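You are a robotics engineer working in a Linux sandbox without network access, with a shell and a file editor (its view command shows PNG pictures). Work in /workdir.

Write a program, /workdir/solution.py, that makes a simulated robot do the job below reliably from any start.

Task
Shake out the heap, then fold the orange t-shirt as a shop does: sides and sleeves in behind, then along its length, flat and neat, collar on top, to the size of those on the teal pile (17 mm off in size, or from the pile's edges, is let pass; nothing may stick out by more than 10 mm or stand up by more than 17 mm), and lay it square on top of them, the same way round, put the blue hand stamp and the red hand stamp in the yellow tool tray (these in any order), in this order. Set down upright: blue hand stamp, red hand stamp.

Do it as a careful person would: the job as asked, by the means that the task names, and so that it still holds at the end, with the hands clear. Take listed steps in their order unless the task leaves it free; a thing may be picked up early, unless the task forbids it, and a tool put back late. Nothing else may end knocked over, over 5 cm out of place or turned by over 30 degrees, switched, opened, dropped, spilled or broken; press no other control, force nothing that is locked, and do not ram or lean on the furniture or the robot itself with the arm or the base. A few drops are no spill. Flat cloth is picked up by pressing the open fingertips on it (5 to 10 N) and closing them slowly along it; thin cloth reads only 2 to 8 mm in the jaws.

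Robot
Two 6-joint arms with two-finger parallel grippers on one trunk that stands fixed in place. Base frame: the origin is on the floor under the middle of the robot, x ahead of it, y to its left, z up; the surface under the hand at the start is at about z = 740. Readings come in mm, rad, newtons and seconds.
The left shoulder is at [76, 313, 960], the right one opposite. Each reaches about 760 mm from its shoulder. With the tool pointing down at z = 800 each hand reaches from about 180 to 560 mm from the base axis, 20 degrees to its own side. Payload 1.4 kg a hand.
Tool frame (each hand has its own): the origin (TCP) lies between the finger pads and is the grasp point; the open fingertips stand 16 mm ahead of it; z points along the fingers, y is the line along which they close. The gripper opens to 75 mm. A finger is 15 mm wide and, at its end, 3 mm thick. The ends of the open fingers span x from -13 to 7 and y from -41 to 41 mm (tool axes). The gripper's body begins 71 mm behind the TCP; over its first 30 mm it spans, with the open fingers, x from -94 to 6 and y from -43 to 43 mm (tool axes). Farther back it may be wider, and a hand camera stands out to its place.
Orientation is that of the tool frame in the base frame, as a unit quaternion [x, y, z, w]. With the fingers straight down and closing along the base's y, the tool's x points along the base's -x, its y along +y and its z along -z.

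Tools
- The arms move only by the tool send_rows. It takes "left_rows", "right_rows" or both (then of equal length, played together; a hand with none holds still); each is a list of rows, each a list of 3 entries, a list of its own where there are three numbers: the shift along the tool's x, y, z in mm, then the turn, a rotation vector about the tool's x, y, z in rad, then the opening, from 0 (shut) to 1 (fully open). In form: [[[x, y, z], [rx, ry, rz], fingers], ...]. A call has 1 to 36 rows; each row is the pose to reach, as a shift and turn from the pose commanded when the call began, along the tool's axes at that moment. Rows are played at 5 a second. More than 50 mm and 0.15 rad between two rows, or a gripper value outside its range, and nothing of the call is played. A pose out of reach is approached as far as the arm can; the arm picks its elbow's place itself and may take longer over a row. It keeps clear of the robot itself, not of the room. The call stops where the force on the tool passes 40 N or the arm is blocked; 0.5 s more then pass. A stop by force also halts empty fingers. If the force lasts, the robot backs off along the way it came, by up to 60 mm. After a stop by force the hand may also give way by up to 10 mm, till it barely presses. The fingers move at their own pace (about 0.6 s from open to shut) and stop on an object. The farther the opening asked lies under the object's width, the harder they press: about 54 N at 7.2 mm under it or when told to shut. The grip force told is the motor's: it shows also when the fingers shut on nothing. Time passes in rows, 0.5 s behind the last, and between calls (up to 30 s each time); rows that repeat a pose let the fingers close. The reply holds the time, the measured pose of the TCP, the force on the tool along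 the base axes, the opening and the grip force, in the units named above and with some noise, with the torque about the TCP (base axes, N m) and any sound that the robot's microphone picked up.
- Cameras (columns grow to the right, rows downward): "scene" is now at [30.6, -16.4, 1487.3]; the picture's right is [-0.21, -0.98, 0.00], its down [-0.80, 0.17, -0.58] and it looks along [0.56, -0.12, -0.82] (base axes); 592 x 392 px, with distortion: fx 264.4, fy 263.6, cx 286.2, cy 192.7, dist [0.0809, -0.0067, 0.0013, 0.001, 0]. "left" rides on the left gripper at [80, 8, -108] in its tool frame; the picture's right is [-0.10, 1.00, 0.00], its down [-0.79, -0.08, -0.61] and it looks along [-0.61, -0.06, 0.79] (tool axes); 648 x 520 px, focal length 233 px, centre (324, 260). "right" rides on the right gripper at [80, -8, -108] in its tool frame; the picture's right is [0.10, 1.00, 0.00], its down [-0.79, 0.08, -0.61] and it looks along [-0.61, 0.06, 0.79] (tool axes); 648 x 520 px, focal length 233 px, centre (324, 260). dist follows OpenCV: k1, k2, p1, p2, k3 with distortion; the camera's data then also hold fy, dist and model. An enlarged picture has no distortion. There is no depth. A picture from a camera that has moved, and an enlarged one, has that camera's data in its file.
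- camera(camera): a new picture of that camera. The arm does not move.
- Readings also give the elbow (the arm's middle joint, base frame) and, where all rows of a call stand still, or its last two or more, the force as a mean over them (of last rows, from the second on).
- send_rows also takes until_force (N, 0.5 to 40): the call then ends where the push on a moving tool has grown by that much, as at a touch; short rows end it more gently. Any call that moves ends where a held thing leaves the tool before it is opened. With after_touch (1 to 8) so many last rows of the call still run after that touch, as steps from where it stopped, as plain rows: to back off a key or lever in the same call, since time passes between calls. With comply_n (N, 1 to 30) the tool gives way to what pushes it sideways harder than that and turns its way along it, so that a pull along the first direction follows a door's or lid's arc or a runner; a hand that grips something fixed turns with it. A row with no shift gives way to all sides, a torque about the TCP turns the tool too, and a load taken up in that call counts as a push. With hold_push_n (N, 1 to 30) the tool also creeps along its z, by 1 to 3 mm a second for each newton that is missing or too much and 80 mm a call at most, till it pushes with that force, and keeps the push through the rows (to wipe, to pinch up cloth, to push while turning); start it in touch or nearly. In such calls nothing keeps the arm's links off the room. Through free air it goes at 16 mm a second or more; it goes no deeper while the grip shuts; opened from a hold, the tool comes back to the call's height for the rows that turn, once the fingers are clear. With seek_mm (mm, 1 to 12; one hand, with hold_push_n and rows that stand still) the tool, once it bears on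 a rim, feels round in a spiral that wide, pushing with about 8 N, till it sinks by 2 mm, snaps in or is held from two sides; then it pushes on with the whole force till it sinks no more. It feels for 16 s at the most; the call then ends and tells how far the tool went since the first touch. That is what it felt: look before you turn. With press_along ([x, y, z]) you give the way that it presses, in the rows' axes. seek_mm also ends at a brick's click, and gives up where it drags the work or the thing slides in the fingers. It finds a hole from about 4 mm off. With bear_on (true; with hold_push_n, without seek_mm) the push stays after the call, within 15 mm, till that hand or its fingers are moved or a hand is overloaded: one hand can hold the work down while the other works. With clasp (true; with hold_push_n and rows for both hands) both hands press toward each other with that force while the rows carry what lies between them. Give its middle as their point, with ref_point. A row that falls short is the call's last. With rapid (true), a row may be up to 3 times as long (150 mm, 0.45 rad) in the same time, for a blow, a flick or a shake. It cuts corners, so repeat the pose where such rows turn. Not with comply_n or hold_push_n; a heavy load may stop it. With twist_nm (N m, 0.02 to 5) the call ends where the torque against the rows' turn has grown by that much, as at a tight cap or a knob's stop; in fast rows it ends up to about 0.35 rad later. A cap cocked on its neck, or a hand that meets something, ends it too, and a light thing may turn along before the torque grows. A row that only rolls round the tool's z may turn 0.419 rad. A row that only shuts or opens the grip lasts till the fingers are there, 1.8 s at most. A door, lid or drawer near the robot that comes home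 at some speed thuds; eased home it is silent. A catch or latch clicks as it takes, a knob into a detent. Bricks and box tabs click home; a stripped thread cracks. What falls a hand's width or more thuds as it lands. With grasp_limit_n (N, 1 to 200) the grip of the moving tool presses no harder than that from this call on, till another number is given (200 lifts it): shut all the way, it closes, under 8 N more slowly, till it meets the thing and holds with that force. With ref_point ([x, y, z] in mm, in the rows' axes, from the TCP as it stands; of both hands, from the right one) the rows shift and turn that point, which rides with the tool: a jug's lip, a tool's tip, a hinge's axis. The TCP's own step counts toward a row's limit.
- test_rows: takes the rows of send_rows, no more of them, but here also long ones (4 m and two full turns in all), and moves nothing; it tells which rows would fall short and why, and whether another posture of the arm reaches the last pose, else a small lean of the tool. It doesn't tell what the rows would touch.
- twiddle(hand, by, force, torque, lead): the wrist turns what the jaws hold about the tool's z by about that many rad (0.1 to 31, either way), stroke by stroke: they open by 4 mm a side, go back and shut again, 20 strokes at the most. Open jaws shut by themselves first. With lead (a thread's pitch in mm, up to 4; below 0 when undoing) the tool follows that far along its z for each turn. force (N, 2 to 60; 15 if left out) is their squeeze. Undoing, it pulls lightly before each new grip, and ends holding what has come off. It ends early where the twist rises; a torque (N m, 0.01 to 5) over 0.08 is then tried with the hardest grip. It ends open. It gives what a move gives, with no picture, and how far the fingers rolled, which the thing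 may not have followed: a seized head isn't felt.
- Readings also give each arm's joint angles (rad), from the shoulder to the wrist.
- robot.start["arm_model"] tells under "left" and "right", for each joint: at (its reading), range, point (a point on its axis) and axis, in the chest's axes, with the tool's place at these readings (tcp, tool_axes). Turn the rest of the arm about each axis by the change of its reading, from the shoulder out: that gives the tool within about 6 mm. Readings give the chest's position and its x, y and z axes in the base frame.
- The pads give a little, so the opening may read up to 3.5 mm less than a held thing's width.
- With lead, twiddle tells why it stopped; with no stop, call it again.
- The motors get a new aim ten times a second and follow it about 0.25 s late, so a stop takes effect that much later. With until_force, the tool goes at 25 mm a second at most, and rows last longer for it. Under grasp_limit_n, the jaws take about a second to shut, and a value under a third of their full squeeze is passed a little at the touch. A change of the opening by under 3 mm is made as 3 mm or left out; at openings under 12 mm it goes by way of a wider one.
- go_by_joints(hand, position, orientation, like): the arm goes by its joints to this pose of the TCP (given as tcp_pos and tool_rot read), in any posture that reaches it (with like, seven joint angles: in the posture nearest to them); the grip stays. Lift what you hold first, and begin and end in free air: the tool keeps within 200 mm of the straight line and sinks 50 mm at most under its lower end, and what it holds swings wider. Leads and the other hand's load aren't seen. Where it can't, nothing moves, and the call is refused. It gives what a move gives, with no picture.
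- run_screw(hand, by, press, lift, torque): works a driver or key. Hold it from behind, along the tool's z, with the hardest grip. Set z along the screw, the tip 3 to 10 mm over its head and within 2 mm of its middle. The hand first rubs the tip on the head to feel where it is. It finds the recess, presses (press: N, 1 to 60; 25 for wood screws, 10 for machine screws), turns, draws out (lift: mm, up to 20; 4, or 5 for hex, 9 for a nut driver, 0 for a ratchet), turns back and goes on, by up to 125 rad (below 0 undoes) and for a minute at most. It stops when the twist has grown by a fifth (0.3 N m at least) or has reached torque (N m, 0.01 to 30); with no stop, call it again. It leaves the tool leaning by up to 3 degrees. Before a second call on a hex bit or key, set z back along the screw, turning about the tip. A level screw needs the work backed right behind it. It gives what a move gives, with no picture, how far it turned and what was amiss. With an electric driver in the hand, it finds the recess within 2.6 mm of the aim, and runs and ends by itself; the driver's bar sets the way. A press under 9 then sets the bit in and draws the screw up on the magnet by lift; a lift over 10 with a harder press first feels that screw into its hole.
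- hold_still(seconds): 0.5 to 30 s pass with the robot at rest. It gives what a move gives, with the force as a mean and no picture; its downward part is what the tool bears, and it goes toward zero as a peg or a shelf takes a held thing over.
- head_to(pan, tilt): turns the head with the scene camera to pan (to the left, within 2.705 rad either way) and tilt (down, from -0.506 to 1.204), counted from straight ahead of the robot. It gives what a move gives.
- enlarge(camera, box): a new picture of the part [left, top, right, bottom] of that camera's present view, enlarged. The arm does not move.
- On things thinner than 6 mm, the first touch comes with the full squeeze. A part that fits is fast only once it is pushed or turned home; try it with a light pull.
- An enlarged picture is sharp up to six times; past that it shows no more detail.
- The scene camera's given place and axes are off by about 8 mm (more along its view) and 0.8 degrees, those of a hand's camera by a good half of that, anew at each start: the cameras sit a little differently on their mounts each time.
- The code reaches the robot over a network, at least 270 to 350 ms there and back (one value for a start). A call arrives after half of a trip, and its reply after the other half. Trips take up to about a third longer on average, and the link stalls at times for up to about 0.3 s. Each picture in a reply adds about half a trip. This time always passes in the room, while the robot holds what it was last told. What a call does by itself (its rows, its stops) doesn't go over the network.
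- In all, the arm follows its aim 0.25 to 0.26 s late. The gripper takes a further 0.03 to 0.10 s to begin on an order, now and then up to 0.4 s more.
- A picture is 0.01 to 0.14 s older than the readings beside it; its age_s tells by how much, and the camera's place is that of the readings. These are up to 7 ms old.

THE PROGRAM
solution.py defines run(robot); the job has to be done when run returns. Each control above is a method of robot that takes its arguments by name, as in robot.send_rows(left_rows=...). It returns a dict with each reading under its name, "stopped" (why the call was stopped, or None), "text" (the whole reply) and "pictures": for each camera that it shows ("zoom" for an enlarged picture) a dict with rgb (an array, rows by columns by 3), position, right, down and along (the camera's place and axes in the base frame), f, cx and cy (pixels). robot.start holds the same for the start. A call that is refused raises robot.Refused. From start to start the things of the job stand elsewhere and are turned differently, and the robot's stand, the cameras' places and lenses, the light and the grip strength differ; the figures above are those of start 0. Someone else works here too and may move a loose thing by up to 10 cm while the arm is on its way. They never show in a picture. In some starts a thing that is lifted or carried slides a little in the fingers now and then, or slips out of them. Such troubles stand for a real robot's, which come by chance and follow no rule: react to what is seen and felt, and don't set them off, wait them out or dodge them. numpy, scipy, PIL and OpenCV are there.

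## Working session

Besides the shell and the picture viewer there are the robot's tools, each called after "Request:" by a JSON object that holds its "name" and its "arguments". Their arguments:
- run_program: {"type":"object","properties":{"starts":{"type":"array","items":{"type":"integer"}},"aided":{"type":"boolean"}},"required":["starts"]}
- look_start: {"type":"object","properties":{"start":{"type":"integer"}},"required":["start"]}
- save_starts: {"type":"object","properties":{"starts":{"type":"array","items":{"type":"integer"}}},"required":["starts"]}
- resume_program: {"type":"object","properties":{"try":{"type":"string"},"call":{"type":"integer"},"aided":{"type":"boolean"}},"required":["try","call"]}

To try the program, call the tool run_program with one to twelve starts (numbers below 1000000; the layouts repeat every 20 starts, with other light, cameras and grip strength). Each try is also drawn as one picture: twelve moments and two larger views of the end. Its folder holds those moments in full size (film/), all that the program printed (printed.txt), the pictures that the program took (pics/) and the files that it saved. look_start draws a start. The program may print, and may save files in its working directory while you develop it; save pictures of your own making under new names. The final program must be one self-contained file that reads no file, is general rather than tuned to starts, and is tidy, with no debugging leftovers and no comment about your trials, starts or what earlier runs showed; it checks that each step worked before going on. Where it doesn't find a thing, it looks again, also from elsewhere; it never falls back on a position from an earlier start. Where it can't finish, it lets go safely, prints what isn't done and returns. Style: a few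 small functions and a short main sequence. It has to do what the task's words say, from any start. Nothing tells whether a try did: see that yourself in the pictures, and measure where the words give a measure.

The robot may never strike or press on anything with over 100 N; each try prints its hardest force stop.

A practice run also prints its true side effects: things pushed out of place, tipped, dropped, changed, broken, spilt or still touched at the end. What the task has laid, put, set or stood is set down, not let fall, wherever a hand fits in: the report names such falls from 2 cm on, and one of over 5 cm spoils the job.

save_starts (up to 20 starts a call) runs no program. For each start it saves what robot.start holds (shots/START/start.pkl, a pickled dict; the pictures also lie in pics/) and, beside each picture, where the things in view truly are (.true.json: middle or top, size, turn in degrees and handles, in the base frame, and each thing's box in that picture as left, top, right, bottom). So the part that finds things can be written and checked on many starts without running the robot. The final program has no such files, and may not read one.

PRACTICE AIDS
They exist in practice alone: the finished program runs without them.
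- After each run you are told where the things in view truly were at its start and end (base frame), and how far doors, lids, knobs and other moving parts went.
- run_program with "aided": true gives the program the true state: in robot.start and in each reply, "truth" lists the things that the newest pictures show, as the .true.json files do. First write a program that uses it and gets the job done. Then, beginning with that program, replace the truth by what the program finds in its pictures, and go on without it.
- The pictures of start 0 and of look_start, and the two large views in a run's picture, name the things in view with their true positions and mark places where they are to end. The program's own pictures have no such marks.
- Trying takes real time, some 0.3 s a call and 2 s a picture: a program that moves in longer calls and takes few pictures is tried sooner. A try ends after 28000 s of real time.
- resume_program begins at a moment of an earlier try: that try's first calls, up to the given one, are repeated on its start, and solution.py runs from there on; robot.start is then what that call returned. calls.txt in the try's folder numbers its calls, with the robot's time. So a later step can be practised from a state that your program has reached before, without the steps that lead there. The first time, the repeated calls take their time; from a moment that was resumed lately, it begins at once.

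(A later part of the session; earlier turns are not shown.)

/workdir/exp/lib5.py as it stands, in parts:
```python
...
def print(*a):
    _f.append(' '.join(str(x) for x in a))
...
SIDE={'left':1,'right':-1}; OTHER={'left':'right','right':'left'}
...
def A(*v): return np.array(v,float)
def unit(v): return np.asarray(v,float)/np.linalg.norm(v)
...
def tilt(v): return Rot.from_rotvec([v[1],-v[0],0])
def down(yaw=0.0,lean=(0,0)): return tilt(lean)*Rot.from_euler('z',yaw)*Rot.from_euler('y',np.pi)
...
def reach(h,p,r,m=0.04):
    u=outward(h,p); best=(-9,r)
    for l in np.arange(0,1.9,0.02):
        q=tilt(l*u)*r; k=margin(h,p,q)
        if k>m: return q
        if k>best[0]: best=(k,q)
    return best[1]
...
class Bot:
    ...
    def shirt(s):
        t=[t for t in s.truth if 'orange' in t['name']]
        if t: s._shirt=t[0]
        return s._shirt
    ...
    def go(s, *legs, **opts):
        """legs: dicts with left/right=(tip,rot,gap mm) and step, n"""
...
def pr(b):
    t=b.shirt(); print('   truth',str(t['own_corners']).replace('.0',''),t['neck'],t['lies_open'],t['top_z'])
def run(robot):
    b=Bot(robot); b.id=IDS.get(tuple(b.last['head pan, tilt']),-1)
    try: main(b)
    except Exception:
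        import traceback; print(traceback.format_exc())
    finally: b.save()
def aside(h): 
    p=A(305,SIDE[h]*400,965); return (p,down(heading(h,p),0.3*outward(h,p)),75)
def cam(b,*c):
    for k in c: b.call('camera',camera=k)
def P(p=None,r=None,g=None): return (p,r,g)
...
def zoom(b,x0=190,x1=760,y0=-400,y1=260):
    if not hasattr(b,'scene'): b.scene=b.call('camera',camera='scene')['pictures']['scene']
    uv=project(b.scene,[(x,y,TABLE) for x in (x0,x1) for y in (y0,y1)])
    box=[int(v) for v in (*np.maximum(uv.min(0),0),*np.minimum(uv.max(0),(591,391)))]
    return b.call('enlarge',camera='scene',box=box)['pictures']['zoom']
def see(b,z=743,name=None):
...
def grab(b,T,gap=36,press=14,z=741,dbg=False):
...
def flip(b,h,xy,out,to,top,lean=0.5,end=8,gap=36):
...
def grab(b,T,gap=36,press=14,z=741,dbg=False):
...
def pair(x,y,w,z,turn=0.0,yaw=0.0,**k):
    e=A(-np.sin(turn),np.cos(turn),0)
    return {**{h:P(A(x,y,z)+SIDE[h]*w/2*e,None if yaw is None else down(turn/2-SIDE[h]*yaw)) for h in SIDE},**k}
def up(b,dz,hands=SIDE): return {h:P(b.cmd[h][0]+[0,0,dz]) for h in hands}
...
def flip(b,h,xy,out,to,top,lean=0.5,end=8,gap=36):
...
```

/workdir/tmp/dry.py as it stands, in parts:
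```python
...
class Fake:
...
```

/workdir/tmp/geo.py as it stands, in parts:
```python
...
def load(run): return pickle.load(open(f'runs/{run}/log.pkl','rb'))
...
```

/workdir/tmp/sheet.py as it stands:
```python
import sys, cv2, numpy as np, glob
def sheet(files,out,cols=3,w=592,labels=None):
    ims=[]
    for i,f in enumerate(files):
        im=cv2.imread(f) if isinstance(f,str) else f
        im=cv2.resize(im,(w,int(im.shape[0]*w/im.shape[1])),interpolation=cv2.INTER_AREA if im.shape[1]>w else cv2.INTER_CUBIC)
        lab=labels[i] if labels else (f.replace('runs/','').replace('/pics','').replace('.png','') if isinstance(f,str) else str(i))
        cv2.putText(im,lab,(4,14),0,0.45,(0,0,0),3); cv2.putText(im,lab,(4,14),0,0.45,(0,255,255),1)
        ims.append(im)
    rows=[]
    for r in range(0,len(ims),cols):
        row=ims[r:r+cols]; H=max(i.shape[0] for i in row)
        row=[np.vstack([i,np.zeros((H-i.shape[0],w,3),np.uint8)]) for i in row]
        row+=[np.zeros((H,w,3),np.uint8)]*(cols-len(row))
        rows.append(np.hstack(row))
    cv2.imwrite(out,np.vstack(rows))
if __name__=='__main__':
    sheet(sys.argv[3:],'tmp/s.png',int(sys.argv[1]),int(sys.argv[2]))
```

```bash
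cd /workdir; diff <(cat exp/lib5.py) solution.py; echo ------; diff exp/lib5.py runs/013_start18/solution.py | head -200; echo -----; cat tmp/dry.py; cat tmp/d2.py; cat tmp/last.sh tmp/batch.sh tmp/geo.py
```

```text
323a324,348
> OFF=A(8,13)
> def edges(v,x0,x1):
>     o=v.outline+OFF; s=o[(o[:,0]>x0)&(o[:,0]<x1)]; m=s[:,1].mean()
>     return np.median(s[s[:,1]>m,1]),np.median(s[s[:,1]<m,1])
> def ends(v,y0,y1):
>     o=v.outline+OFF; s=o[(o[:,1]>y0)&(o[:,1]<y1)]; m=s[:,0].mean()
>     return np.median(s[s[:,0]>m,0]),np.median(s[s[:,0]<m,0])
> def main(b):
>     flip(b,'left',A(412,179),A(0.42,0.91),A(420,-61),85)
>     flip(b,'right',A(696,-187),A(0.2,-1),A(670,-85),40)
>     b.go({h:aside(h) for h in SIDE}); v=see(b)
>     c=A(*b.shirt()['own_corners'][0][:2])
>     flip(b,'left',c-A(8,9),A(0.3,1),A(698,2),40)
>     b.go({'left':aside('left')})
>     flip(b,'right',A(412,-247),A(0.5,-0.85),A(412,-19),85)
>     b.go({h:aside(h) for h in SIDE}); v=see(b)
>     L,R=edges(v,630,660); print(L,R,edges(v,320,420))
>     T={'left':(A(ends(v,L-35,L-10)[0]-12,L-12),A(0,1)),'right':(A(ends(v,R+10,R+35)[0]-12,R+12),A(0,-1))}
>     Q=grab(b,T,gap=40,side=0.12,lift=0,dbg=True,z=742)
>     L2,R2=edges(v,320,420); x0=690; x1=312; legs=[]
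>     for a in np.radians([20,45,70,90,110,135,160,180]):
>         t=(1-np.cos(a))/2
>         legs.append({h:P(A(T[h][0][0]+(x1-T[h][0][0])*t,T[h][0][1]+(y-T[h][0][1])*t,750+150*np.sin(a)+18*t),down(0,(0.35,-0.2*SIDE[h]))) for h,y in (('left',L2-14),('right',R2+14))})
>     b.go(*legs,{'n':1}); cam(b,'left')
>     b.go({h:P(g=26) for h in SIDE},{**{h:P(b.cmd[h][0]+[0,SIDE[h]*5,35]) for h in SIDE},'n':2},up(b,120),{h:aside(h) for h in SIDE}); v=see(b,z=755)
------
151c151
< def zoom(b,x0=190,x1=760,y0=-400,y1=260):
---
> def zoom(b,x0=190,x1=720,y0=-400,y1=260):
291c291
< def grab(b,T,gap=36,z=741,dbg=False,side=0.0,force=5.0,lift=45):
---
> def grab(b,T,gap=36,z=741,dbg=False,side=0.0,force=5.0):
295c295
<     E={h:b.err(h)[:2]*0.8+outward(h,T[h][0])*(2+0.075*max(0,np.linalg.norm(T[h][0]-BASE[h][:2])-480)) for h in T}
---
>     E={h:b.err(h)[:2]*0.8 for h in T}
304c304
<     if lift: b.go({**{h:P(A(*T[h][0],Z[h]+lift)) for h in T},'n':2})
---
>     b.go({**{h:P(A(*T[h][0],Z[h]+45)) for h in T},'n':2})
312,323c312,356
< 
< def flip(b,h,xy,out,to,top,lean=0.5,end=8,gap=36):
<     R=grab(b,{h:(xy,out)},gap=gap,lift=0)
<     d=unit(to-xy); legs=[]
<     for a in np.radians([30,60,90,120,150,180]):
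<         q=xy+(to-xy)*(1-np.cos(a))/2; z=743+top*np.sin(a)+end*a/np.pi+(8 if a<1.6 else 0)
<         legs.append({h:P(A(*q,z),tilt(-d*lean*a/np.pi)*R[h]),'step':35})
<     b.go(*legs,{'n':1})
<     p,r=b.cmd[h]
<     b.go({h:P(g=26)},{h:P(p+[*(d*15),30]),'n':2},{h:P(p+[*(d*15),110],R[h])})
< def top(b,h,x,y,z=960):
<     b.go({h:P(A(x,y,z),down(0),75)},{'n':1}); cam(b,h)
---
> def shake(b,x,y,w,z,kind):
>     if kind==0: return
>     legs=[]
>     for i in range(3):
>         if kind==1: legs+=[pair(x,y,w,z+70,yaw=None,step=140),pair(x,y,w,z-50,yaw=None,step=140)]
>         else: legs+=[pair(x+60,y,w,z,yaw=None,step=140),pair(x-60,y,w,z,yaw=None,step=140)]
>     b.go(*legs,pair(x,y,w,z,yaw=None,step=140),{'n':3},rapid=True)
> def hem(b,far_left=None):
>     t=b.shirt(); C=np.array(t['own_corners'])[:2,:2]; mid=A(*t['centre'][:2])
>     C=C[np.argsort(-C[:,0 if far_left else 1])]; T={}
>     e=unit(C[0]-C[1]); n=A(e[1],-e[0]); n*=np.sign(n@(C.mean(0)-mid))
>     for h,c in zip(SIDE,C): T[h]=(c-9*SIDE[h]*e-9*n,unit(SIDE[h]*e+0.3*n))
>     return T
> def main(b):
>     i=b.id; yc=-110 if i==4 else -80
>     b.call('head_to',pan=0,tilt=1.05)
>     t=b.shirt(); C=np.array(t['own_corners'])[2:,:2]; mid=A(*t['centre'][:2]); swap=C[0,1]>C[1,1]; C=C[np.argsort(-C[:,1])]
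>     T={h:(c-10*unit(c-mid),unit(c-mid)) for h,c in zip(SIDE,C)}
>     b.go({'right':P(A(260,-330,960))})
>     grab(b,T,dbg=True)
>     b.go(up(b,60),pair(400,yc,340,1170,yaw=0.3))
>     W=stretch(b,400,yc,1170,340,460)
>     shake(b,400,yc,W,1170,1+i%2); pr(b); zoom(b)
>     b.go(pair(620,yc,W,1130,yaw=None),pair(560,yc,W,1040,yaw=None),pair(330,yc,W,830,yaw=None),pair(270,yc,W,770,yaw=0.7))
>     let_go(b); see(b)
>     grab(b,hem(b),dbg=True)
>     W=265
>     if swap:
>         b.go(pair(430,-130,W,1050,yaw=0.2))
>         def at(y,z,turn):
>             l=pair(410,y,W,z,turn=turn,yaw=0.3); l['left']=P(l['left'][0],down(0,(0,-0.5))); return l
>         b.go(at(-170,1000,0.9),at(-150,880,1.35),at(-60,790,1.57),at(-30,765,1.57))
>         b.go({h:P(g=40) for h in SIDE},{**up(b,40),'n':2},up(b,120),{h:aside(h) for h in SIDE}); see(b)
>         grab(b,hem(b,True),dbg=True)
>         b.go(up(b,60),pair(400,0,W,1000,turn=-0.8,yaw=0.3))
>     yc+=40
>     b.go(pair(330,yc,240,1250,yaw=0.2))
>     W=stretch(b,330,yc,1250,240,300)
>     shake(b,330,yc,W,1250,1+i%2); pr(b); zoom(b)
>     k={9:0,12:1,15:2,18:3}.get(i,i%4)
>     if k==0: b.go(pair(230,yc,W,1240,yaw=None),{'n':2},pair(300,yc,W,1150,yaw=None),pair(680,yc,W,790,yaw=None),pair(700,yc,W,765,yaw=None))
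>     if k==1: b.go(pair(230,yc,W,1230,yaw=None),{'n':3},pair(340,yc,W,1150,yaw=None,step=140),pair(660,yc,W,830,yaw=None,step=120),pair(700,yc,W,765,yaw=None),rapid=True)
>     if k==2: b.go(pair(230,yc,W,1240,yaw=None),{'n':2},pair(230,yc,W,1140,yaw=None),pair(600,yc,W,800,yaw=None),pair(700,yc,W,765,yaw=None))
>     if k==3: b.go(pair(400,yc,W,1240,yaw=None),{'n':2},pair(220,yc,W,1200,yaw=None,step=100),pair(360,yc,W,1060,yaw=None,step=110),pair(660,yc,W,810,yaw=None,step=110),pair(700,yc,W,765,yaw=None),rapid=True)
>     let_go(b,(15,0)); see(b)
-----
"""dry run of solution.py against a kinematic stand-in: checks row limits, reach, plate"""
import sys, pickle, numpy as np, builtins, os
sys.path.insert(0,'/workdir'); os.chdir('/tmp')
import solution as S
from scipy.spatial.transform import Rotation as Rot
class Fake:
    Refused=Exception
    def __init__(s,n):
        s.start=pickle.load(open(f'/workdir/shots/{n}/start.pkl','rb')); s.o=dict(s.start); s.t=0; s.calls=0
        s.o['text']=''; s.o['stopped']=None; s.truths=[]
    def out(s):
        s.calls+=1; o=dict(s.o); o['time']=round(s.t,1); o['truth']=s.truth; return o
    def send_rows(s,rapid=False,**k):
        path={h:[(np.array(s.o[h+'_tcp_pos'])+Rot.from_quat(s.o[h+'_tool_rot']).apply(S.TIP),Rot.from_quat(s.o[h+'_tool_rot']))]*37 for h in S.SIDE}
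        for h in S.SIDE:
            rows=k.get(h+'_rows')
            if not rows: continue
            p=np.array(s.o[h+'_tcp_pos']); r=Rot.from_quat(s.o[h+'_tool_rot']); a=np.zeros(3); w=Rot.identity(); f=3 if rapid else 1
            for i,(d,v,g) in enumerate(rows):
                d=np.array(d); v=Rot.from_rotvec(v)
                if np.linalg.norm(d-a)>50*f or (w.inv()*v).magnitude()>0.15*f: builtins.print('ROW TOO LONG',h,i,np.linalg.norm(d-a),(w.inv()*v).magnitude())
                a,w=d,v; q=p+r.apply(d); R=r*v; tip=q+R.apply(S.TIP)
                path[h][i]=(tip,R); n=i+1
                c=S.plate_clear(tip,R); cz=(q+R.apply([80,0,-108]))[2]
                if c<0 or cz<770 or S.margin(h,tip,R)<0: builtins.print('call',s.calls+1,h,'row',i,tip.round(0),'plate',round(c),'cam z',round(cz),'margin',round(S.margin(h,tip,R),2))
            s.o[h+'_tcp_pos']=q.tolist(); s.o[h+'_tool_rot']=R.as_quat().tolist(); s.o[h+'_finger_gap']=max(g*75,2.5)
        cl=[S.arms_clear(path['left'][i],path['right'][i]) for i in range(n)]
        if min(cl)<0: i=int(np.argmin(cl)); builtins.print('call',s.calls+1,'row',i,'ARMS',round(min(cl)),path['left'][i][0].round(0),path['right'][i][0].round(0))
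        s.o['left_mean force']=s.o['right_mean force']=[0,0,5]
        s.t+=0.9+0.2*n; return s.out()
    def __getattr__(s,n): return lambda **k: s.out()
exec(open('/workdir/tmp/dry.py').read())
f=Fake(18); f.truth=[dict(own_corners=[[680,115,741],[311,-259,741],[414,-203,741],[239,-307,741]],centre=[316,-252,772],name='orange',neck=0,lies_open=0,top_z=0)]
f.start['truth']=f.truth
for h in S.SIDE:
    p,r,g=S.aside(h); r=S.reach(h,p,r)
    for o in (f.start,f.o): o[h+'_tcp_pos']=(p-r.apply(S.TIP)).tolist(); o[h+'_tool_rot']=r.as_quat().tolist()
class V: outline=np.array([(x,y) for x in range(262,698) for y in (42,-142)]+[(x,y) for x in (262,698) for y in range(-142,42)],float)
S.see=lambda b,**k:V; S.zoom=lambda b:None; S.Bot.save=lambda s:None
S.run(f); print(f.t,[l for l in S._f if '!!' in l or 'Trace' in l or 'cost' in l])
R=$(ls -d runs/*|tail -1); date; cut -c1-200 $R/log.txt | ${FILT:-cat}; python3 tmp/sheet.py ${1:-5} ${2:-320} $(ls $R/pics/*left.png $R/pics/*right.png 2>/dev/null| grep -v /000_ | sort) $(ls $R/see*.png 2>/dev/null)
# usage: batch.sh RUN COLS WIDTH [last n see pictures]
date; for r in $(ls -d runs/$1_* | sort -V); do echo $r $(grep -E "out of reach|stopped|Error|leant" $r/log.txt | grep -v raise | cut -c1-170); done
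N=${4:-3}; python3 tmp/sheet.py $2 $3 $(for r in $(ls -d runs/$1_* | sort -V); do f=($(ls $r/see*.png 2>/dev/null | tail -$N)); while [ ${#f[@]} -lt $N ]; do f=($r/pics/000_scene.png ${f[@]}); done; echo ${f[@]}; done)
import numpy as np, cv2
def project(p, P):
    P=np.asarray(P,float); d=P-p['position']
    z=d@p['along']; x=d@p['right']/z; y=d@p['down']/z
    if p.get('dist') is not None:
        k1,k2,p1,p2,k3=p['dist']; r=x*x+y*y; g=1+k1*r+k2*r*r+k3*r**3
        x,y=x*g+2*p1*x*y+p2*(r+2*x*x), y*g+p1*(r+2*y*y)+2*p2*x*y
    return np.stack([p['cx']+p['f']*x,p['cy']+p.get('fy',p['f'])*y],-1)
def ortho(p,x0,x1,y0,y1,z,s=1.0):
    xs=np.arange(x1,x0,-s); ys=np.arange(y1,y0,-s)
    X,Y=np.meshgrid(xs,ys,indexing='ij')
    uv=project(p,np.stack([X,Y,np.full_like(X,z)],-1)).astype(np.float32)
    return cv2.remap(p['rgb'],uv[...,0],uv[...,1],cv2.INTER_CUBIC)
def grid(im,x0,x1,y0,y1,s=1.0,step=100):
    im=im.copy()
    for x in range(int(np.ceil(x0/step))*step,int(x1)+1,step):
        r=int((x1-x)/s); cv2.line(im,(0,r),(im.shape[1],r),(255,255,255),1); cv2.putText(im,str(x),(2,r-2),0,.4,(0,255,255),1)
    for y in range(int(np.ceil(y0/step))*step,int(y1)+1,step):
        c=int((y1-y)/s); cv2.line(im,(c,0),(c,im.shape[0]),(255,255,255),1); cv2.putText(im,str(y),(c+2,12),0,.4,(0,255,255),1)
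    return im
import pickle, json
def load(run): return pickle.load(open(f'runs/{run}/log.pkl','rb'))
def pics(run,cam=None):
    out=[]
    for i,(n,o) in enumerate(load(run)):
        for c,p in o.get('pictures',{}).items():
            if cam is None or c==cam: out.append((i+1,c,p,o))
    return out
def shirt_truth(o):
    t=[t for t in o.get('truth',[]) if 'orange' in t['name']]; return t[0] if t else None
```

```bash
cd /workdir; ls runs/013_start18 runs/013_start18/pics; cat runs/013_start18/calls.txt | cut -c1-120; tail -20 runs/013_start18/log.txt | cut -c1-250; python3 -c "
import json;print(json.dumps(json.load(open('shots/18/pics/000_scene.true.json')),indent=0)[:3500])" | tr -d '\n'
```

```text
runs/013_start18:
calls.txt
film
film.png
log.pkl
log.txt
pics
printed.txt
see017.png
see031.png
solution.py

runs/013_start18/pics:
000_left.json
000_left.png
000_right.json
000_right.png
000_scene.json
000_scene.png
006_left.json
006_left.png
007_right.json
007_right.png
017_scene.json
017_scene.png
018_zoom.json
018_zoom.png
022_zoom.json
022_zoom.png
026_left.json
026_left.png
027_right.json
027_right.png
036_zoom.json
036_zoom.png
040_zoom.json
040_zoom.png
1 1.3 s head_to
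2 3.3 s send_rows
3 9.3 s send_rows
4 11.0 s send_rows
5 11.4 s camera
6 11.9 s camera
7 18.1 s send_rows
8 19.3 s send_rows
9 23.7 s send_rows
10 24.9 s send_rows
11 26.2 s send_rows
12 29.1 s send_rows
13 29.5 s camera
14 30.0 s enlarge
15 35.3 s send_rows
16 39.0 s send_rows
17 39.3 s enlarge
18 43.1 s send_rows
19 44.8 s send_rows
20 45.1 s camera
21 45.6 s camera
22 47.2 s send_rows
23 48.4 s send_rows
24 51.6 s send_rows
25 52.8 s send_rows
26 54.1 s send_rows
27 58.1 s send_rows
28 58.5 s enlarge
29 62.4 s send_rows
30 67.2 s send_rows
31 67.5 s enlarge
    left cmd [ 330.   80. 1250.] z [ 0.6 -0.5 -0.6] err [ 1.9  3.3 -7.8] F [ 0.9 -0.5 -0.5] gap 2.0 55.8
    right cmd [ 330. -160. 1250.] z [ 0.7  0.4 -0.6] err [-1.3 -1.9 -7.1] F [ 1.9 -0.8  2.1] gap 2.2 56.2
[25] send_rows real 3.9s t=52.8 
    left cmd [ 330.   95. 1250.] z [ 0.6 -0.5 -0.6] err [-0.8 -0.5 -4.3] F [ 1.1 -1.2  2.3] gap 2.0 55.6
    right cmd [ 330. -175. 1250.] z [ 0.7  0.3 -0.6] err [-1.8  2.3 -3.3] F [1.3 1.3 2.3] gap 2.2 56.2
[26] send_rows real 3.9s t=54.1 
    left cmd [ 330.  110. 1250.] z [ 0.6 -0.5 -0.6] err [-0.3 -1.2 -4.7] F [ 0.3 -1.   1.4] gap 2.0 55.7
    right cmd [ 330. -190. 1250.] z [ 0.7  0.3 -0.6] err [-0.4  3.4 -3.9] F [ 1.  -0.2  2.3] gap 2.2 55.9
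[27] send_rows real 11.3s t=58.1 
    left cmd [ 330.  110. 1250.] z [ 0.6 -0.5 -0.6] err [ 1.2 -0.7 -2.8] F [-0.1 -1.4 -0.6] gap 2.0 56.0
    right cmd [ 330. -190. 1250.] z [ 0.7  0.3 -0.6] err [ 1.3 -2.9 -1.6] F [-0.4  0.2 -1.5] gap 2.2 55.5
   truth [[329, 112, 1245], [326, -193, 1254], [332, -231, 902], [334, 133, 894]] [324.0, -54.0, 833.0] 0.15 1262.0
[29] send_rows real 13.2s t=62.4 
    left cmd [700. 110. 765.] z [ 0.7 -0.2 -0.7] err [ 1.5 -3.9 15.1] F [ 2.2 -0.5  0.5] gap 2.0 55.5
    right cmd [ 700. -190.  765.] z [ 0.6  0.1 -0.8] err [-3.   6.4 13.5] F [-2.  -0.3  1.6] gap 2.2 56.7
[30] send_rows real 6.1s t=67.2 
    left cmd [305. 400. 965.] z [ 0.3  0.1 -1. ] err [0.8 1.2 2.7] F [0.  0.9 0.3] gap 75.0 0.0
    right cmd [ 305. -400.  965.] z [ 0.3 -0.1 -1. ] err [-0.4 -3.  -3.2] F [2.2 0.7 1.3] gap 75.0 0.0
   area 150208
   truth [[708, 120, 749], [709, -193, 750], [384, -275, 742], [367, 194, 743]] [287.0, -46.0, 743.0] 0.98 759.0
{"time_s": 0.0,"things": [{"name": "orange t-shirt","centre": [334.0,-258.0,772.0],"corners": [[290.0,-357.0,742.0],[434.0,-188.0,744.0],[385.0,-157.0,744.0],[217.0,-306.0,748.0]],"top_z": 851.0,"own_corners": [[330.0,-179.0,741.0],[338.0,-251.0,741.0],[236.0,-307.0,741.0],[411.0,-203.0,741.0]],"lies_open": 0.21,"neck": [312.0,-342.0,745.0],"box": [317,150,382,208]},{"name": "blue hand stamp","centre": [531.0,231.0,771.0],"size": [34.0,34.0,45.0],"yaw": -87.0,"tilt": 0,"foot_top_z": [749.0,794.0],"box": [201,137,212,149]},{"name": "tray","top": [576.0,347.0,753.0],"size": [124.0,164.0],"yaw": -87.0},{"name": "red hand stamp","centre": [621.0,235.0,771.0],"size": [34.0,34.0,45.0],"yaw": -87.0,"tilt": 0,"foot_top_z": [749.0,794.0],"box": [199,117,211,129]},{"name": "folded teal t-shirt","centre": [324.0,314.0,780.0],"size": [189.0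,229.0,21.0],"yaw": -87.0,"tilt": 0,"foot_top_z": [770.0,790.0],"box": [146,164,206,232]},{"name": "folded teal t-shirt","centre": [318.0,319.0,759.0],"size": [189.0,229.0,21.0],"yaw": -89.0,"tilt": 0,"foot_top_z": [749.0,770.0],"box": [148,173,208,235]},{"name": "shirt pile ware board","centre": [321.0,317.0,744.0],"size": [230.0,260.0,9.0],"yaw": -88.0,"tilt": 0,"foot_top_z": [740.0,749.0],"box": [141,161,218,244]},{"name": "yellow tool tray","centre": [576.0,347.0,764.0],"size": [130.0,170.0,30.0],"yaw": -87.0,"tilt": 0,"foot_top_z": [749.0,779.0],"box": [151,112,193,159]},{"name": "class ware board","centre": [577.0,314.0,744.0],"size": [210.0,190.0,9.0],"yaw": -87.0,"tilt": 0,"foot_top_z": [740.0,749.0],"box": [154,113,215,164]}]}
```

View /workdir/runs/013_start18/film.png

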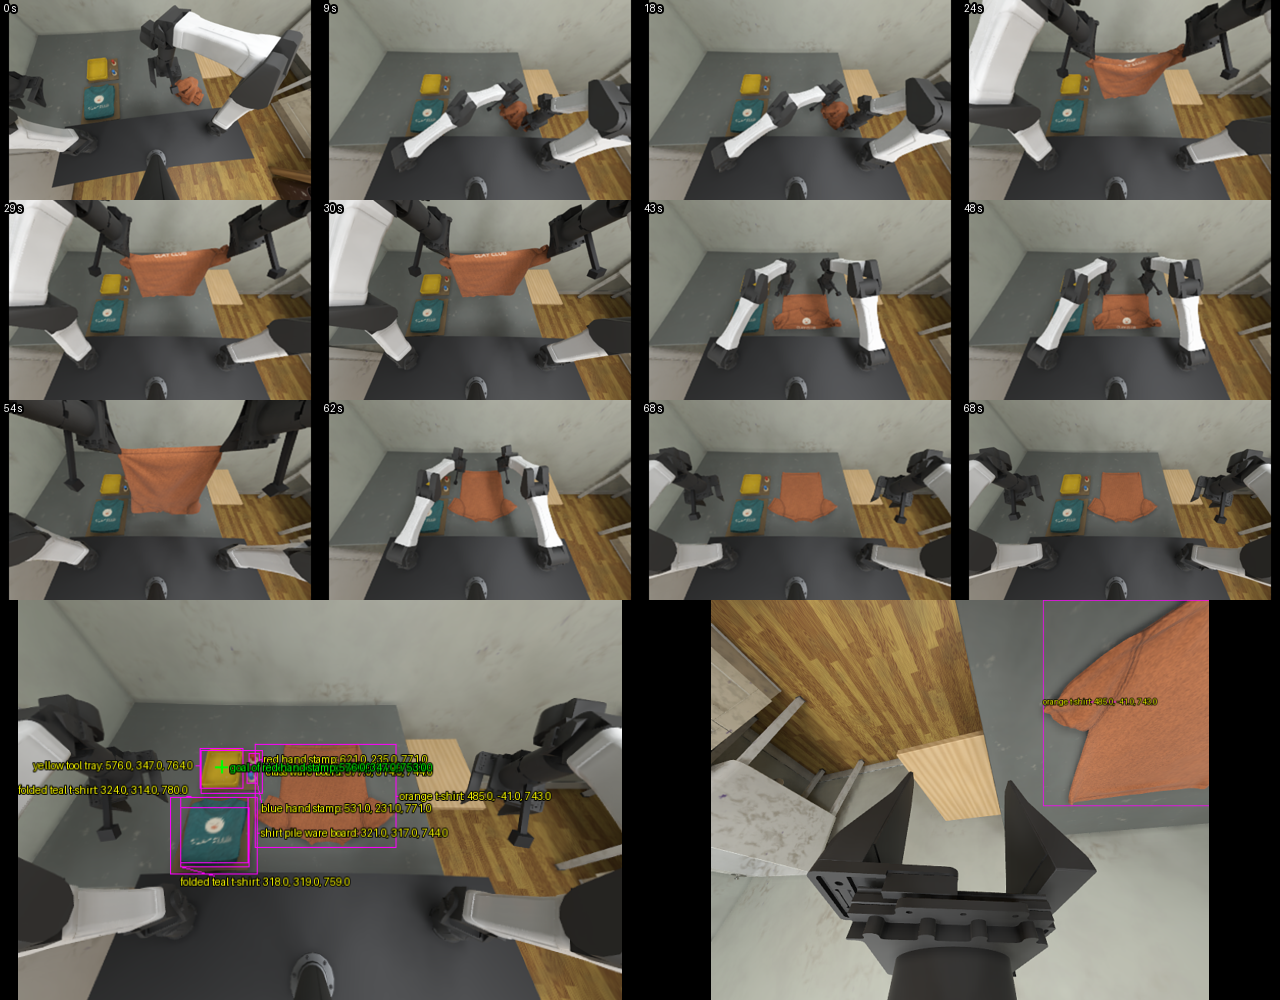

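```bash
cd /workdir; cat exp/lib5.py > solution.py; cat >> solution.py <<'EOF'
OFF=A(8,13)
def edges(v,x0,x1):
    o=v.outline+OFF; s=o[(o[:,0]>x0)&(o[:,0]<x1)]; m=s[:,1].mean()
    return np.median(s[s[:,1]>m,1]),np.median(s[s[:,1]<m,1])
def ends(v,y0,y1):
    o=v.outline+OFF; s=o[(o[:,1]>y0)&(o[:,1]<y1)]; m=s[:,0].mean()
    return np.median(s[s[:,0]>m,0]),np.median(s[s[:,0]<m,0])
def main(b):
    yc=-40; W=300
    for h in SIDE: b.want[h]=down(-SIDE[h]*0.2)
    b.go(pair(400,yc,W,1240,yaw=None),{'n':2},pair(220,yc,W,1200,yaw=None,step=100),pair(340,yc,W,1060,yaw=None,step=110),pair(630,yc,W,810,yaw=None,step=110),pair(668,yc,W,758,yaw=None),rapid=True)
    zoom(b); pr(b)
    for h in SIDE:
        s=SIDE[h]
        b.go({h:P(A(664,yc+s*125,790))},{h:P(A(660,yc+s*75,800))},{h:P(A(665,yc+s*38,765))},{h:P(A(666,yc+s*30,752))},{'n':1})
        b.go({h:P(g=30)},{h:P(A(672,yc+s*25,790)),'n':2},{h:P(A(640,yc+s*40,880))},{h:aside(h)})
    v=see(b)
    t=b.shirt(); C=np.array(t['own_corners'])[:,:2]; N=A(*t['neck'][:2]); e=unit(A(672,yc)-N); n=A(-e[1],e[0])
    tips=C[2:][np.argsort(-C[2:,1])]
    for h,c in zip(SIDE,tips):
        s=SIDE[h]; p=c+40*e-s*30*n; vv=(p-N)@n*s
        flip(b,h,p,0.42*e+0.91*s*n,p-s*n*2*(vv-98),85)
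        b.go({h:aside(h)}); v=see(b)
EOF
cat > tmp/d2.py <<'EOF'
exec(open('/workdir/tmp/dry.py').read())
f=Fake(18); f.truth=[dict(own_corners=[[680,115,741],[680,-190,741],[345,-275,741],[335,194,741]],centre=[316,-252,772],name='orange',neck=[250,-46,743],lies_open=0,top_z=0)]
f.start['truth']=f.truth
for h in S.SIDE:
    p,r,g=S.pair(330,-40,300,1250,yaw=0.2)[h]; r=S.reach(h,p,r)
    for o in (f.start,f.o): o[h+'_tcp_pos']=(p-r.apply(S.TIP)).tolist(); o[h+'_tool_rot']=r.as_quat().tolist()
class V: outline=np.array([(x,y) for x in range(232,668) for y in (42,-142)]+[(x,y) for x in (232,668) for y in range(-142,42)],float)
S.see=lambda b,**k:V; S.zoom=lambda b:None; S.Bot.save=lambda s:None
S.run(f); print(f.t,[l for l in S._f if '!!' in l or 'Trace' in l or 'cost' in l])
EOF
python3 tmp/d2.py
```

```text
47.5 []
```

Request:
{"name": "resume_program", "arguments": {"try": "013_start18", "call": 28, "aided": true}}

```text
start 18: the program ran to its end; ended at 110 s after 22 calls; force stops 0; side effects: none; picture: runs/014_start18/film.png
truly, at the start (base frame, mm): orange t-shirt middle [334.0, -258.0, 772.0], its own corners (two of the hem, then the upper outer ends) [[330.0, -179.0, 741.0], [338.0, -251.0, 741.0], [236.0, -307.0, 741.0], [411.0, -203.0, 741.0]], the middle of its top edge [312.0, -342.0, 745.0], 21% lying open; blue hand stamp middle [531.0, 231.0, 771.0], turned -87.0 degrees; tray top [576.0, 347.0, 753.0], turned -87.0 degrees; red hand stamp middle [621.0, 235.0, 771.0], turned -87.0 degrees; folded teal t-shirt middle [324.0, 314.0, 780.0], turned -87.0 degrees; folded teal t-shirt middle [318.0, 319.0, 759.0], turned -89.0 degrees; shirt pile ware board middle [321.0, 317.0, 744.0], turned -88.0 degrees; yellow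 tool tray middle [576.0, 347.0, 764.0], turned -87.0 degrees; class ware board middle [577.0, 314.0, 744.0], turned -87.0 degrees
truly, at the end (base frame, mm): orange t-shirt middle [474.0, -44.0, 749.0], its own corners (two of the hem, then the upper outer ends) [[670.0, -14.0, 754.0], [664.0, -67.0, 755.0], [425.0, -79.0, 780.0], [429.0, 0.0, 777.0]], the middle of its top edge [269.0, -41.0, 742.0], 56% lying open; blue hand stamp middle [531.0, 231.0, 771.0], turned -87.0 degrees; tray top [576.0, 347.0, 753.0], turned -87.0 degrees; red hand stamp middle [621.0, 235.0, 771.0], turned -87.0 degrees; folded teal t-shirt middle [324.0, 314.0, 780.0], turned -87.0 degrees; folded teal t-shirt middle [318.0, 319.0, 759.0], turned -89.0 degrees; shirt pile ware board middle [321.0, 317.0, 744.0], turned -88.0 degrees; yellow tool tray middle [576.0, 347.0, 764.0], turned -87.0 degrees; class ware board middle [577.0, 314.0, 744.0], turned -87.0 degrees
```

```bash
cd /workdir; FILT="grep -v cmd" bash tmp/last.sh 3 520
```

```text
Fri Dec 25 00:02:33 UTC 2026
[1] send_rows real 11.9s t=62.4 
   truth [[670, 106, 777], [664, -184, 780], [344, -278, 747], [339, 193, 741]] [260.0, -44.0, 747.0] 0.97 788.0
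[4] send_rows real 8.7s t=65.7 
[5] send_rows real 18.2s t=71.0 
[6] send_rows real 8.7s t=73.3 
[7] send_rows real 6.9s t=78.2 
   area 120020
   truth [[675, -6, 751], [669, -72, 756], [382, -258, 749], [382, 191, 741]] [264.0, -40.0, 742.0] 0.8 766.0
[9] send_rows real 1.5s t=81.8 
[10] send_rows real 2.7s t=83.5 
[11] send_rows real 5.2s t=84.9 
[12] send_rows real 11.9s t=88.4 
[13] send_rows real 8.3s t=90.9 
[14] send_rows real 2.8s t=93.9 
   area 97932
   truth [[670, -14, 754], [669, -72, 756], [382, -258, 749], [433, -4, 782]] [269.0, -36.0, 742.0] 0.65 783.0
[16] send_rows real 1.3s t=97.5 
[17] send_rows real 4.0s t=99.2 
[18] send_rows real 5.0s t=100.7 
[19] send_rows real 11.2s t=104.1 
[20] send_rows real 9.0s t=106.5 
[21] send_rows real 2.7s t=109.3 
   area 84656
   truth [[670, -14, 754], [664, -67, 755], [425, -79, 780], [429, 0, 777]] [269.0, -41.0, 742.0] 0.56 783.0
```

View /workdir/tmp/s.png

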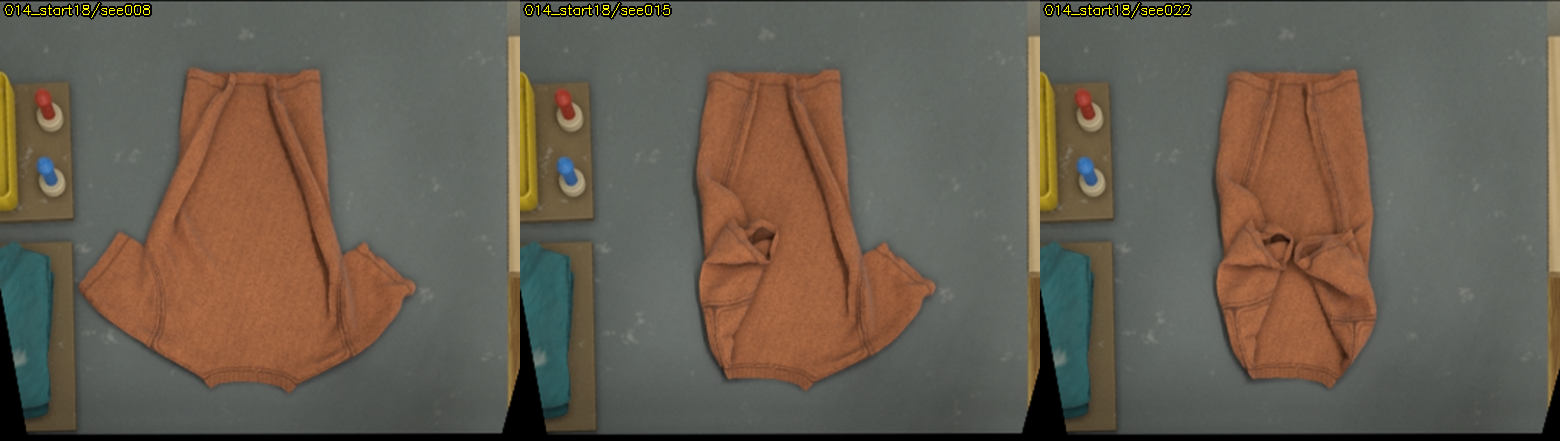

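```bash
cd /workdir; ls runs/014_start18/pics runs/014_start18/film; python3 - <<'EOF'
import cv2,glob
f=sorted(glob.glob('runs/014_start18/pics/*zoom.png'))[-1]
im=cv2.imread(f); print(im.shape); h,w=im.shape[:2]
cv2.imwrite('tmp/o.png',cv2.resize(im[int(h*.05):int(h*.95),int(w*.25):int(w*.75)],None,fx=2,fy=2,interpolation=cv2.INTER_CUBIC))
EOF
grep cmd runs/014_start18/log.txt | cut -c1-150
```

```text
runs/014_start18/film:
00_0s.png
01_18s.png
02_24s.png
03_35s.png
04_48s.png
05_54s.png
06_63s.png
07_71s.png
08_83s.png
09_98s.png
10_104s.png
11_110s.png

runs/014_start18/pics:
037_zoom.json
037_zoom.png
040_scene.json
040_scene.png
041_zoom.json
041_zoom.png
048_zoom.json
048_zoom.png
057_zoom.json
057_zoom.png
066_zoom.json
066_zoom.png
(393, 592, 3)
    left cmd [668. 110. 758.] z [ 0.6 -0.2 -0.8] err [ 6.  -3.8 19.8] F [-3.1  1.1  1.7] gap 2.0 56.0
    right cmd [ 668. -190.  758.] z [ 0.5  0.1 -0.9] err [-2.2  5.1 15.7] F [-4.7 -0.2 -0.1] gap 2.2 56.0
    left cmd [666. -10. 752.] z [ 0.6 -0.3 -0.7] err [ 5.8  2.9 11.1] F [-3.9  1.8  0.4] gap 2.0 55.9
    left cmd [305. 400. 965.] z [ 0.3  0.1 -1. ] err [2.  2.2 2.8] F [ 2.8 -0.5  0.7] gap 74.8 0.1
    right cmd [666. -70. 752.] z [ 0.6  0.2 -0.8] err [-0.3 -2.5 10.3] F [-0.4 -0.6  0.4] gap 2.2 56.2
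    right cmd [ 305. -400.  965.] z [ 0.3 -0.1 -1. ] err [2.3 2.3 4.7] F [ 1.6 -1.5  1.3] gap 74.8 0.1
    left cmd [422. 161. 751.] z [ 0. -0. -1.] err [ 8.5  1.8 11. ] F [0.2 0.5 0. ] gap 35.8 0.2
    left cmd [413. 160. 728.] z [ 0. -0. -1.] err [10.2  2.2 13.6] F [2.1 0.4 5.6] gap 35.6 0.0
    left cmd [413. 160. 728.] z [ 0. -0. -1.] err [ 8.3 -0.2 13. ] F [ 1.1 -0.2  3.9] gap 1.8 55.8
    left cmd [422. -45. 751.] z [ 0.3  0.2 -0.9] err [ 5.2 -1.4  9. ] F [-1.6  2.8  0.2] gap 1.8 55.8
    left cmd [422. -60. 861.] z [ 0.1 -0.1 -1. ] err [ 3.2 -3.6 -0.9] F [ 2.1 -2.2  0. ] gap 25.8 0.0
    left cmd [305. 400. 965.] z [ 0.3  0.1 -1. ] err [-0.8 -1.9 -6.1] F [1.6 0.7 0.3] gap 75.0 0.2
    right cmd [ 422. -228.  751.] z [ 0.  0. -1.] err [ 1.7  0.2 10.5] F [0.7 0.3 1.3] gap 35.8 0.1
    right cmd [ 419. -229.  729.] z [ 0.  0. -1.] err [ 3.   1.  12.3] F [ 0.7 -0.4  6.2] gap 35.8 0.1
    right cmd [ 419. -229.  729.] z [ 0.  0. -1.] err [ 2.7  1.3 12.2] F [0.8 0.2 4. ] gap 1.6 56.1
    right cmd [422. -48. 751.] z [ 0.1 -0.4 -0.9] err [1.2 1.6 7.7] F [-1.6 -1.7 -0.6] gap 1.6 55.7
    right cmd [422. -33. 861.] z [ 0. -0. -1.] err [-1.5  0.8 -6. ] F [4.2 4.6 0.8] gap 25.6 0.1
    right cmd [ 305. -400.  965.] z [ 0.3 -0.1 -1. ] err [-1.   0.3 -2.5] F [ 0.  -0.1 -1.3] gap 74.8 0.2
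```

View /workdir/tmp/o.png

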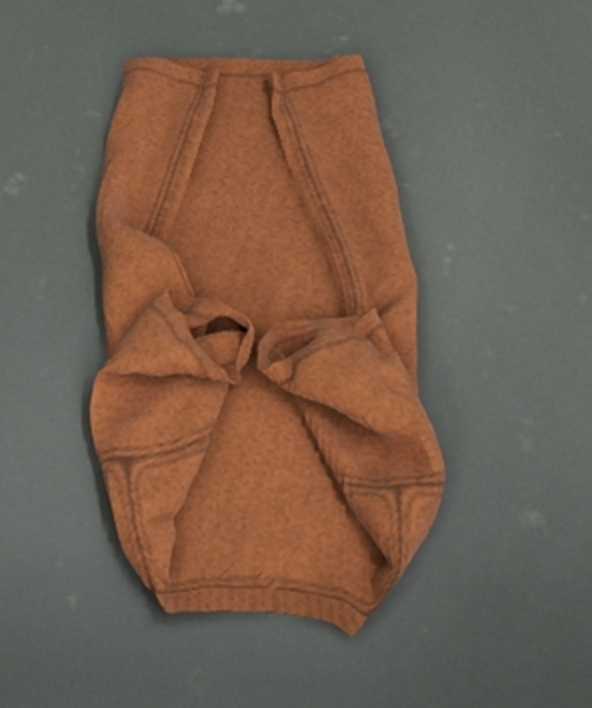

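```bash
cd /workdir; sed -n '28,38p' runs/014_start18/calls.txt; cat >> exp/lib5.py <<'EOF'
OFF=A(8,13)
def edges(v,x0,x1):
    o=v.outline+OFF; s=o[(o[:,0]>x0)&(o[:,0]<x1)]; m=s[:,1].mean()
    return np.median(s[s[:,1]>m,1]),np.median(s[s[:,1]<m,1])
def ends(v,y0,y1):
    o=v.outline+OFF; s=o[(o[:,1]>y0)&(o[:,1]<y1)]; m=s[:,0].mean()
    return np.median(s[s[:,0]>m,0]),np.median(s[s[:,0]<m,0])
def flip(b,h,xy,out,to,top,lean=0.5,end=8,gap=26,stroke=30):
    R=grab(b,{h:(xy,out)},gap=gap,lift=0)
    d=unit(to-xy); legs=[]
    for a in np.radians([30,60,90,120,150,180]):
        q=xy+(to-xy)*(1-np.cos(a))/2; z=743+top*np.sin(a)+end*a/np.pi+(8 if a<1.6 else 0)
        legs.append({h:P(A(*q,z),tilt(-d*lean*a/np.pi)*R[h]),'step':35})
    b.go(*legs,{'n':1})
    p,r=b.cmd[h]
    b.go({h:P(g=14)},{h:P(p+[*(d*stroke),2]),'n':3},{h:P(p+[*(d*stroke),110],R[h])})
def start_aside(b):
    for h in SIDE: b.want[h]=aside(h)[1]
EOF
cat exp/lib5.py > solution.py; cat >> solution.py <<'EOF'
def main(b):
    start_aside(b); yc=-40
    t=b.shirt(); C=np.array(t['own_corners'])[:,:2]; N=A(*t['neck'][:2]); e=unit(A(672,yc)-N); n=A(-e[1],e[0])
    tips=C[2:][np.argsort(-C[2:,1])]
    for h,c in zip(SIDE,tips):
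        s=SIDE[h]; p=c-s*8*n; vv=(p-N)@n*s
        flip(b,h,p,s*n if h=='left' else e,p-s*n*2*(vv-92),115,end=12)
        b.go({h:aside(h)}); v=see(b)
EOF
python3 tmp/d2.py
```

```text
28 58.5 s enlarge
29 62.4 s send_rows
30 62.8 s camera
31 63.3 s enlarge
32 65.7 s send_rows
33 71.0 s send_rows
34 73.3 s send_rows
35 78.2 s send_rows
36 78.5 s enlarge
37 81.8 s send_rows
38 83.5 s send_rows
37.2 []
```

Request:
{"name": "resume_program", "arguments": {"try": "014_start18", "call": 36, "aided": true}}

```text
start 18: the program ran to its end; ended at 124 s after 15 calls; force stops 0; side effects: none; picture: runs/015_start18/film.png
truly, at the start (base frame, mm): orange t-shirt middle [334.0, -258.0, 772.0], its own corners (two of the hem, then the upper outer ends) [[330.0, -179.0, 741.0], [338.0, -251.0, 741.0], [236.0, -307.0, 741.0], [411.0, -203.0, 741.0]], the middle of its top edge [312.0, -342.0, 745.0], 21% lying open; blue hand stamp middle [531.0, 231.0, 771.0], turned -87.0 degrees; tray top [576.0, 347.0, 753.0], turned -87.0 degrees; red hand stamp middle [621.0, 235.0, 771.0], turned -87.0 degrees; folded teal t-shirt middle [324.0, 314.0, 780.0], turned -87.0 degrees; folded teal t-shirt middle [318.0, 319.0, 759.0], turned -89.0 degrees; shirt pile ware board middle [321.0, 317.0, 744.0], turned -88.0 degrees; yellow tool tray middle [576.0, 347.0, 764.0], turned -87.0 degrees; class ware board middle [577.0, 314.0, 744.0], turned -87.0 degrees
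truly, at the end (base frame, mm): orange t-shirt middle [468.0, -33.0, 749.0], its own corners (two of the hem, then the upper outer ends) [[667.0, -12.0, 753.0], [661.0, -61.0, 754.0], [384.0, -4.0, 785.0], [398.0, -83.0, 759.0]], the middle of its top edge [265.0, -40.0, 743.0], 50% lying open; blue hand stamp middle [531.0, 231.0, 771.0], turned -87.0 degrees; tray top [576.0, 347.0, 753.0], turned -87.0 degrees; red hand stamp middle [621.0, 235.0, 771.0], turned -87.0 degrees; folded teal t-shirt middle [324.0, 314.0, 780.0], turned -87.0 degrees; folded teal t-shirt middle [318.0, 319.0, 759.0], turned -89.0 degrees; shirt pile ware board middle [321.0, 317.0, 744.0], turned -88.0 degrees; yellow tool tray middle [576.0, 347.0, 764.0], turned -87.0 degrees; class ware board middle [577.0, 314.0, 744.0], turned -87.0 degrees
```

```bash
cd /workdir; FILT="grep -v -e cmd -e send_rows" bash tmp/last.sh 3 520
```

```text
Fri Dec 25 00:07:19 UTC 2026
   area 98132
   truth [[666, -12, 753], [669, -72, 756], [382, -258, 748], [398, -95, 759]] [265.0, -41.0, 743.0] 0.65 772.0
   area 73996
   truth [[667, -12, 753], [661, -61, 754], [384, -4, 785], [398, -83, 759]] [265.0, -40.0, 743.0] 0.5 785.0
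```

View /workdir/tmp/s.png

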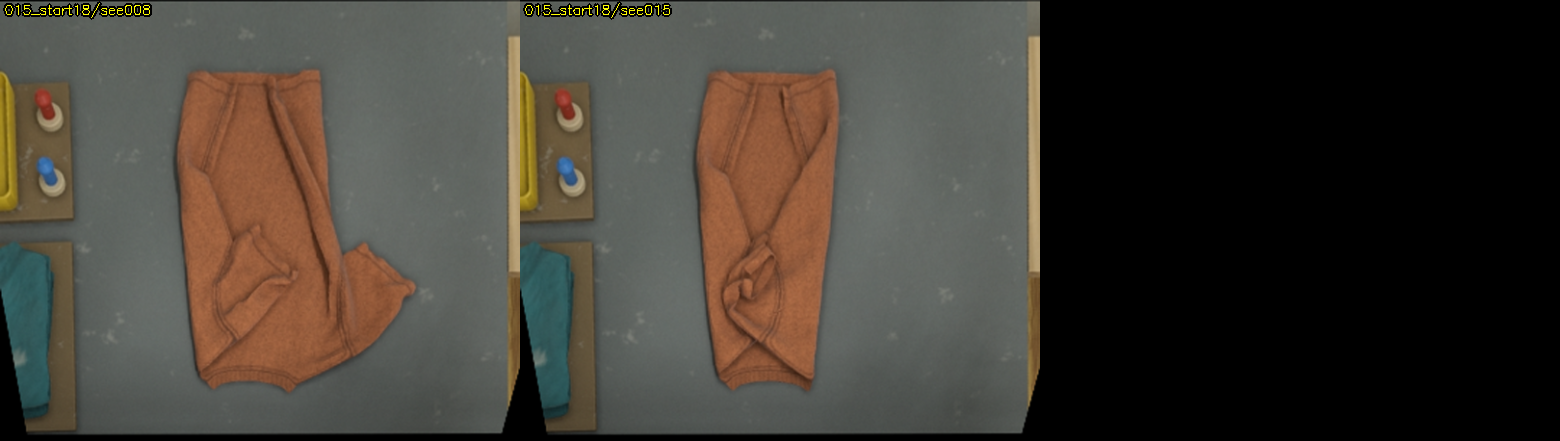

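```bash
cd /workdir; sed -i 's/b.go({h:P(g=14)},{h:P(p+\[\*(d\*stroke),2\]),/b.go({h:P(g=28)},{h:P(p+[*(d*stroke),6]),/' exp/lib5.py; cat exp/lib5.py > solution.py; cat >> solution.py <<'EOF'
def main(b):
    start_aside(b); yc=-40
    t=b.shirt(); C=np.array(t['own_corners'])[:,:2]; N=A(*t['neck'][:2]); e=unit(A(672,yc)-N); n=A(-e[1],e[0]); O=N-18*e
    tips=C[2:][np.argsort(-C[2:,1])]
    for h,c in zip(SIDE,tips):
        s=SIDE[h]; p=c-s*8*n
        flip(b,h,p,s*n,O+100*e-s*n*28,90,end=12,stroke=20)
        b.go({h:aside(h)}); v=see(b)
    L,R=edges(v,620,650); print(L,R,edges(v,320,420))
    T={'left':(A(ends(v,L-35,L-10)[0]-12,L-12),A(0,1)),'right':(A(ends(v,R+10,R+35)[0]-12,R+12),A(0,-1))}; print(T)
    Q=grab(b,T,gap=36,lift=0,dbg=True,z=742)
    L2,R2=edges(v,320,420); x1=O[0]+22+14; legs=[]
    for a in np.radians([20,45,70,90,110,135,160,180]):
        t=(1-np.cos(a))/2
        legs.append({h:P(A(T[h][0][0]+(x1-T[h][0][0])*t,T[h][0][1]+(y-T[h][0][1])*t,750+120*np.sin(a)+12*t),down(-SIDE[h]*0.6,(0.2,-0.2*SIDE[h]))) for h,y in (('left',yc+78),('right',yc-78))})
    b.go(*legs,{'n':1}); cam(b,'left')
    b.go({h:P(g=28) for h in SIDE},{**{h:P(b.cmd[h][0]+[-8,SIDE[h]*12,15]) for h in SIDE},'n':2},up(b,120),{h:aside(h) for h in SIDE}); v=see(b,z=755)
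EOF
python3 tmp/d2.py
```

```text
call 14 left row 1 [650.  49. 719.] plate 327 cam z 770 margin 0.06
call 14 left row 2 [650.  49. 719.] plate 327 cam z 770 margin 0.06
call 14 left row 3 [650.  49. 719.] plate 327 cam z 770 margin 0.06
call 17 left row 0 [650.  49. 719.] plate 327 cam z 770 margin 0.06
call 17 left row 1 [650.  49. 719.] plate 327 cam z 770 margin 0.06
call 18 left row 17 [268.  38. 762.] plate -10 cam z 859 margin 0.86
call 18 left row 18 [268.  38. 762.] plate -10 cam z 859 margin 0.86
call 18 right row 17 [ 268. -118.  762.] plate -10 cam z 859 margin 0.61
call 18 right row 18 [ 268. -118.  762.] plate -10 cam z 859 margin 0.61
call 20 left row 0 [268.  38. 762.] plate -10 cam z 859 margin 0.86
call 20 left row 1 [264.  44. 770.] plate -3 cam z 866 margin 0.83
call 20 right row 0 [ 268. -118.  762.] plate -10 cam z 859 margin 0.61
call 20 right row 1 [ 264. -124.  769.] plate -3 cam z 866 margin 0.59
50.1 ['   pinch cost 0.45']
```

```bash
cd /workdir; sed -i 's/down(-SIDE\[h\]\*0.6,(0.2,-0.2\*SIDE\[h\]))/down(-SIDE[h]*0.65,(0.1,-0.2*SIDE[h]))/' solution.py; python3 tmp/d2.py | tail -3
```

```text
call 17 left row 0 [650.  49. 719.] plate 327 cam z 770 margin 0.06
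call 17 left row 1 [650.  49. 719.] plate 327 cam z 770 margin 0.06
50.3 ['   pinch cost 0.45']
```

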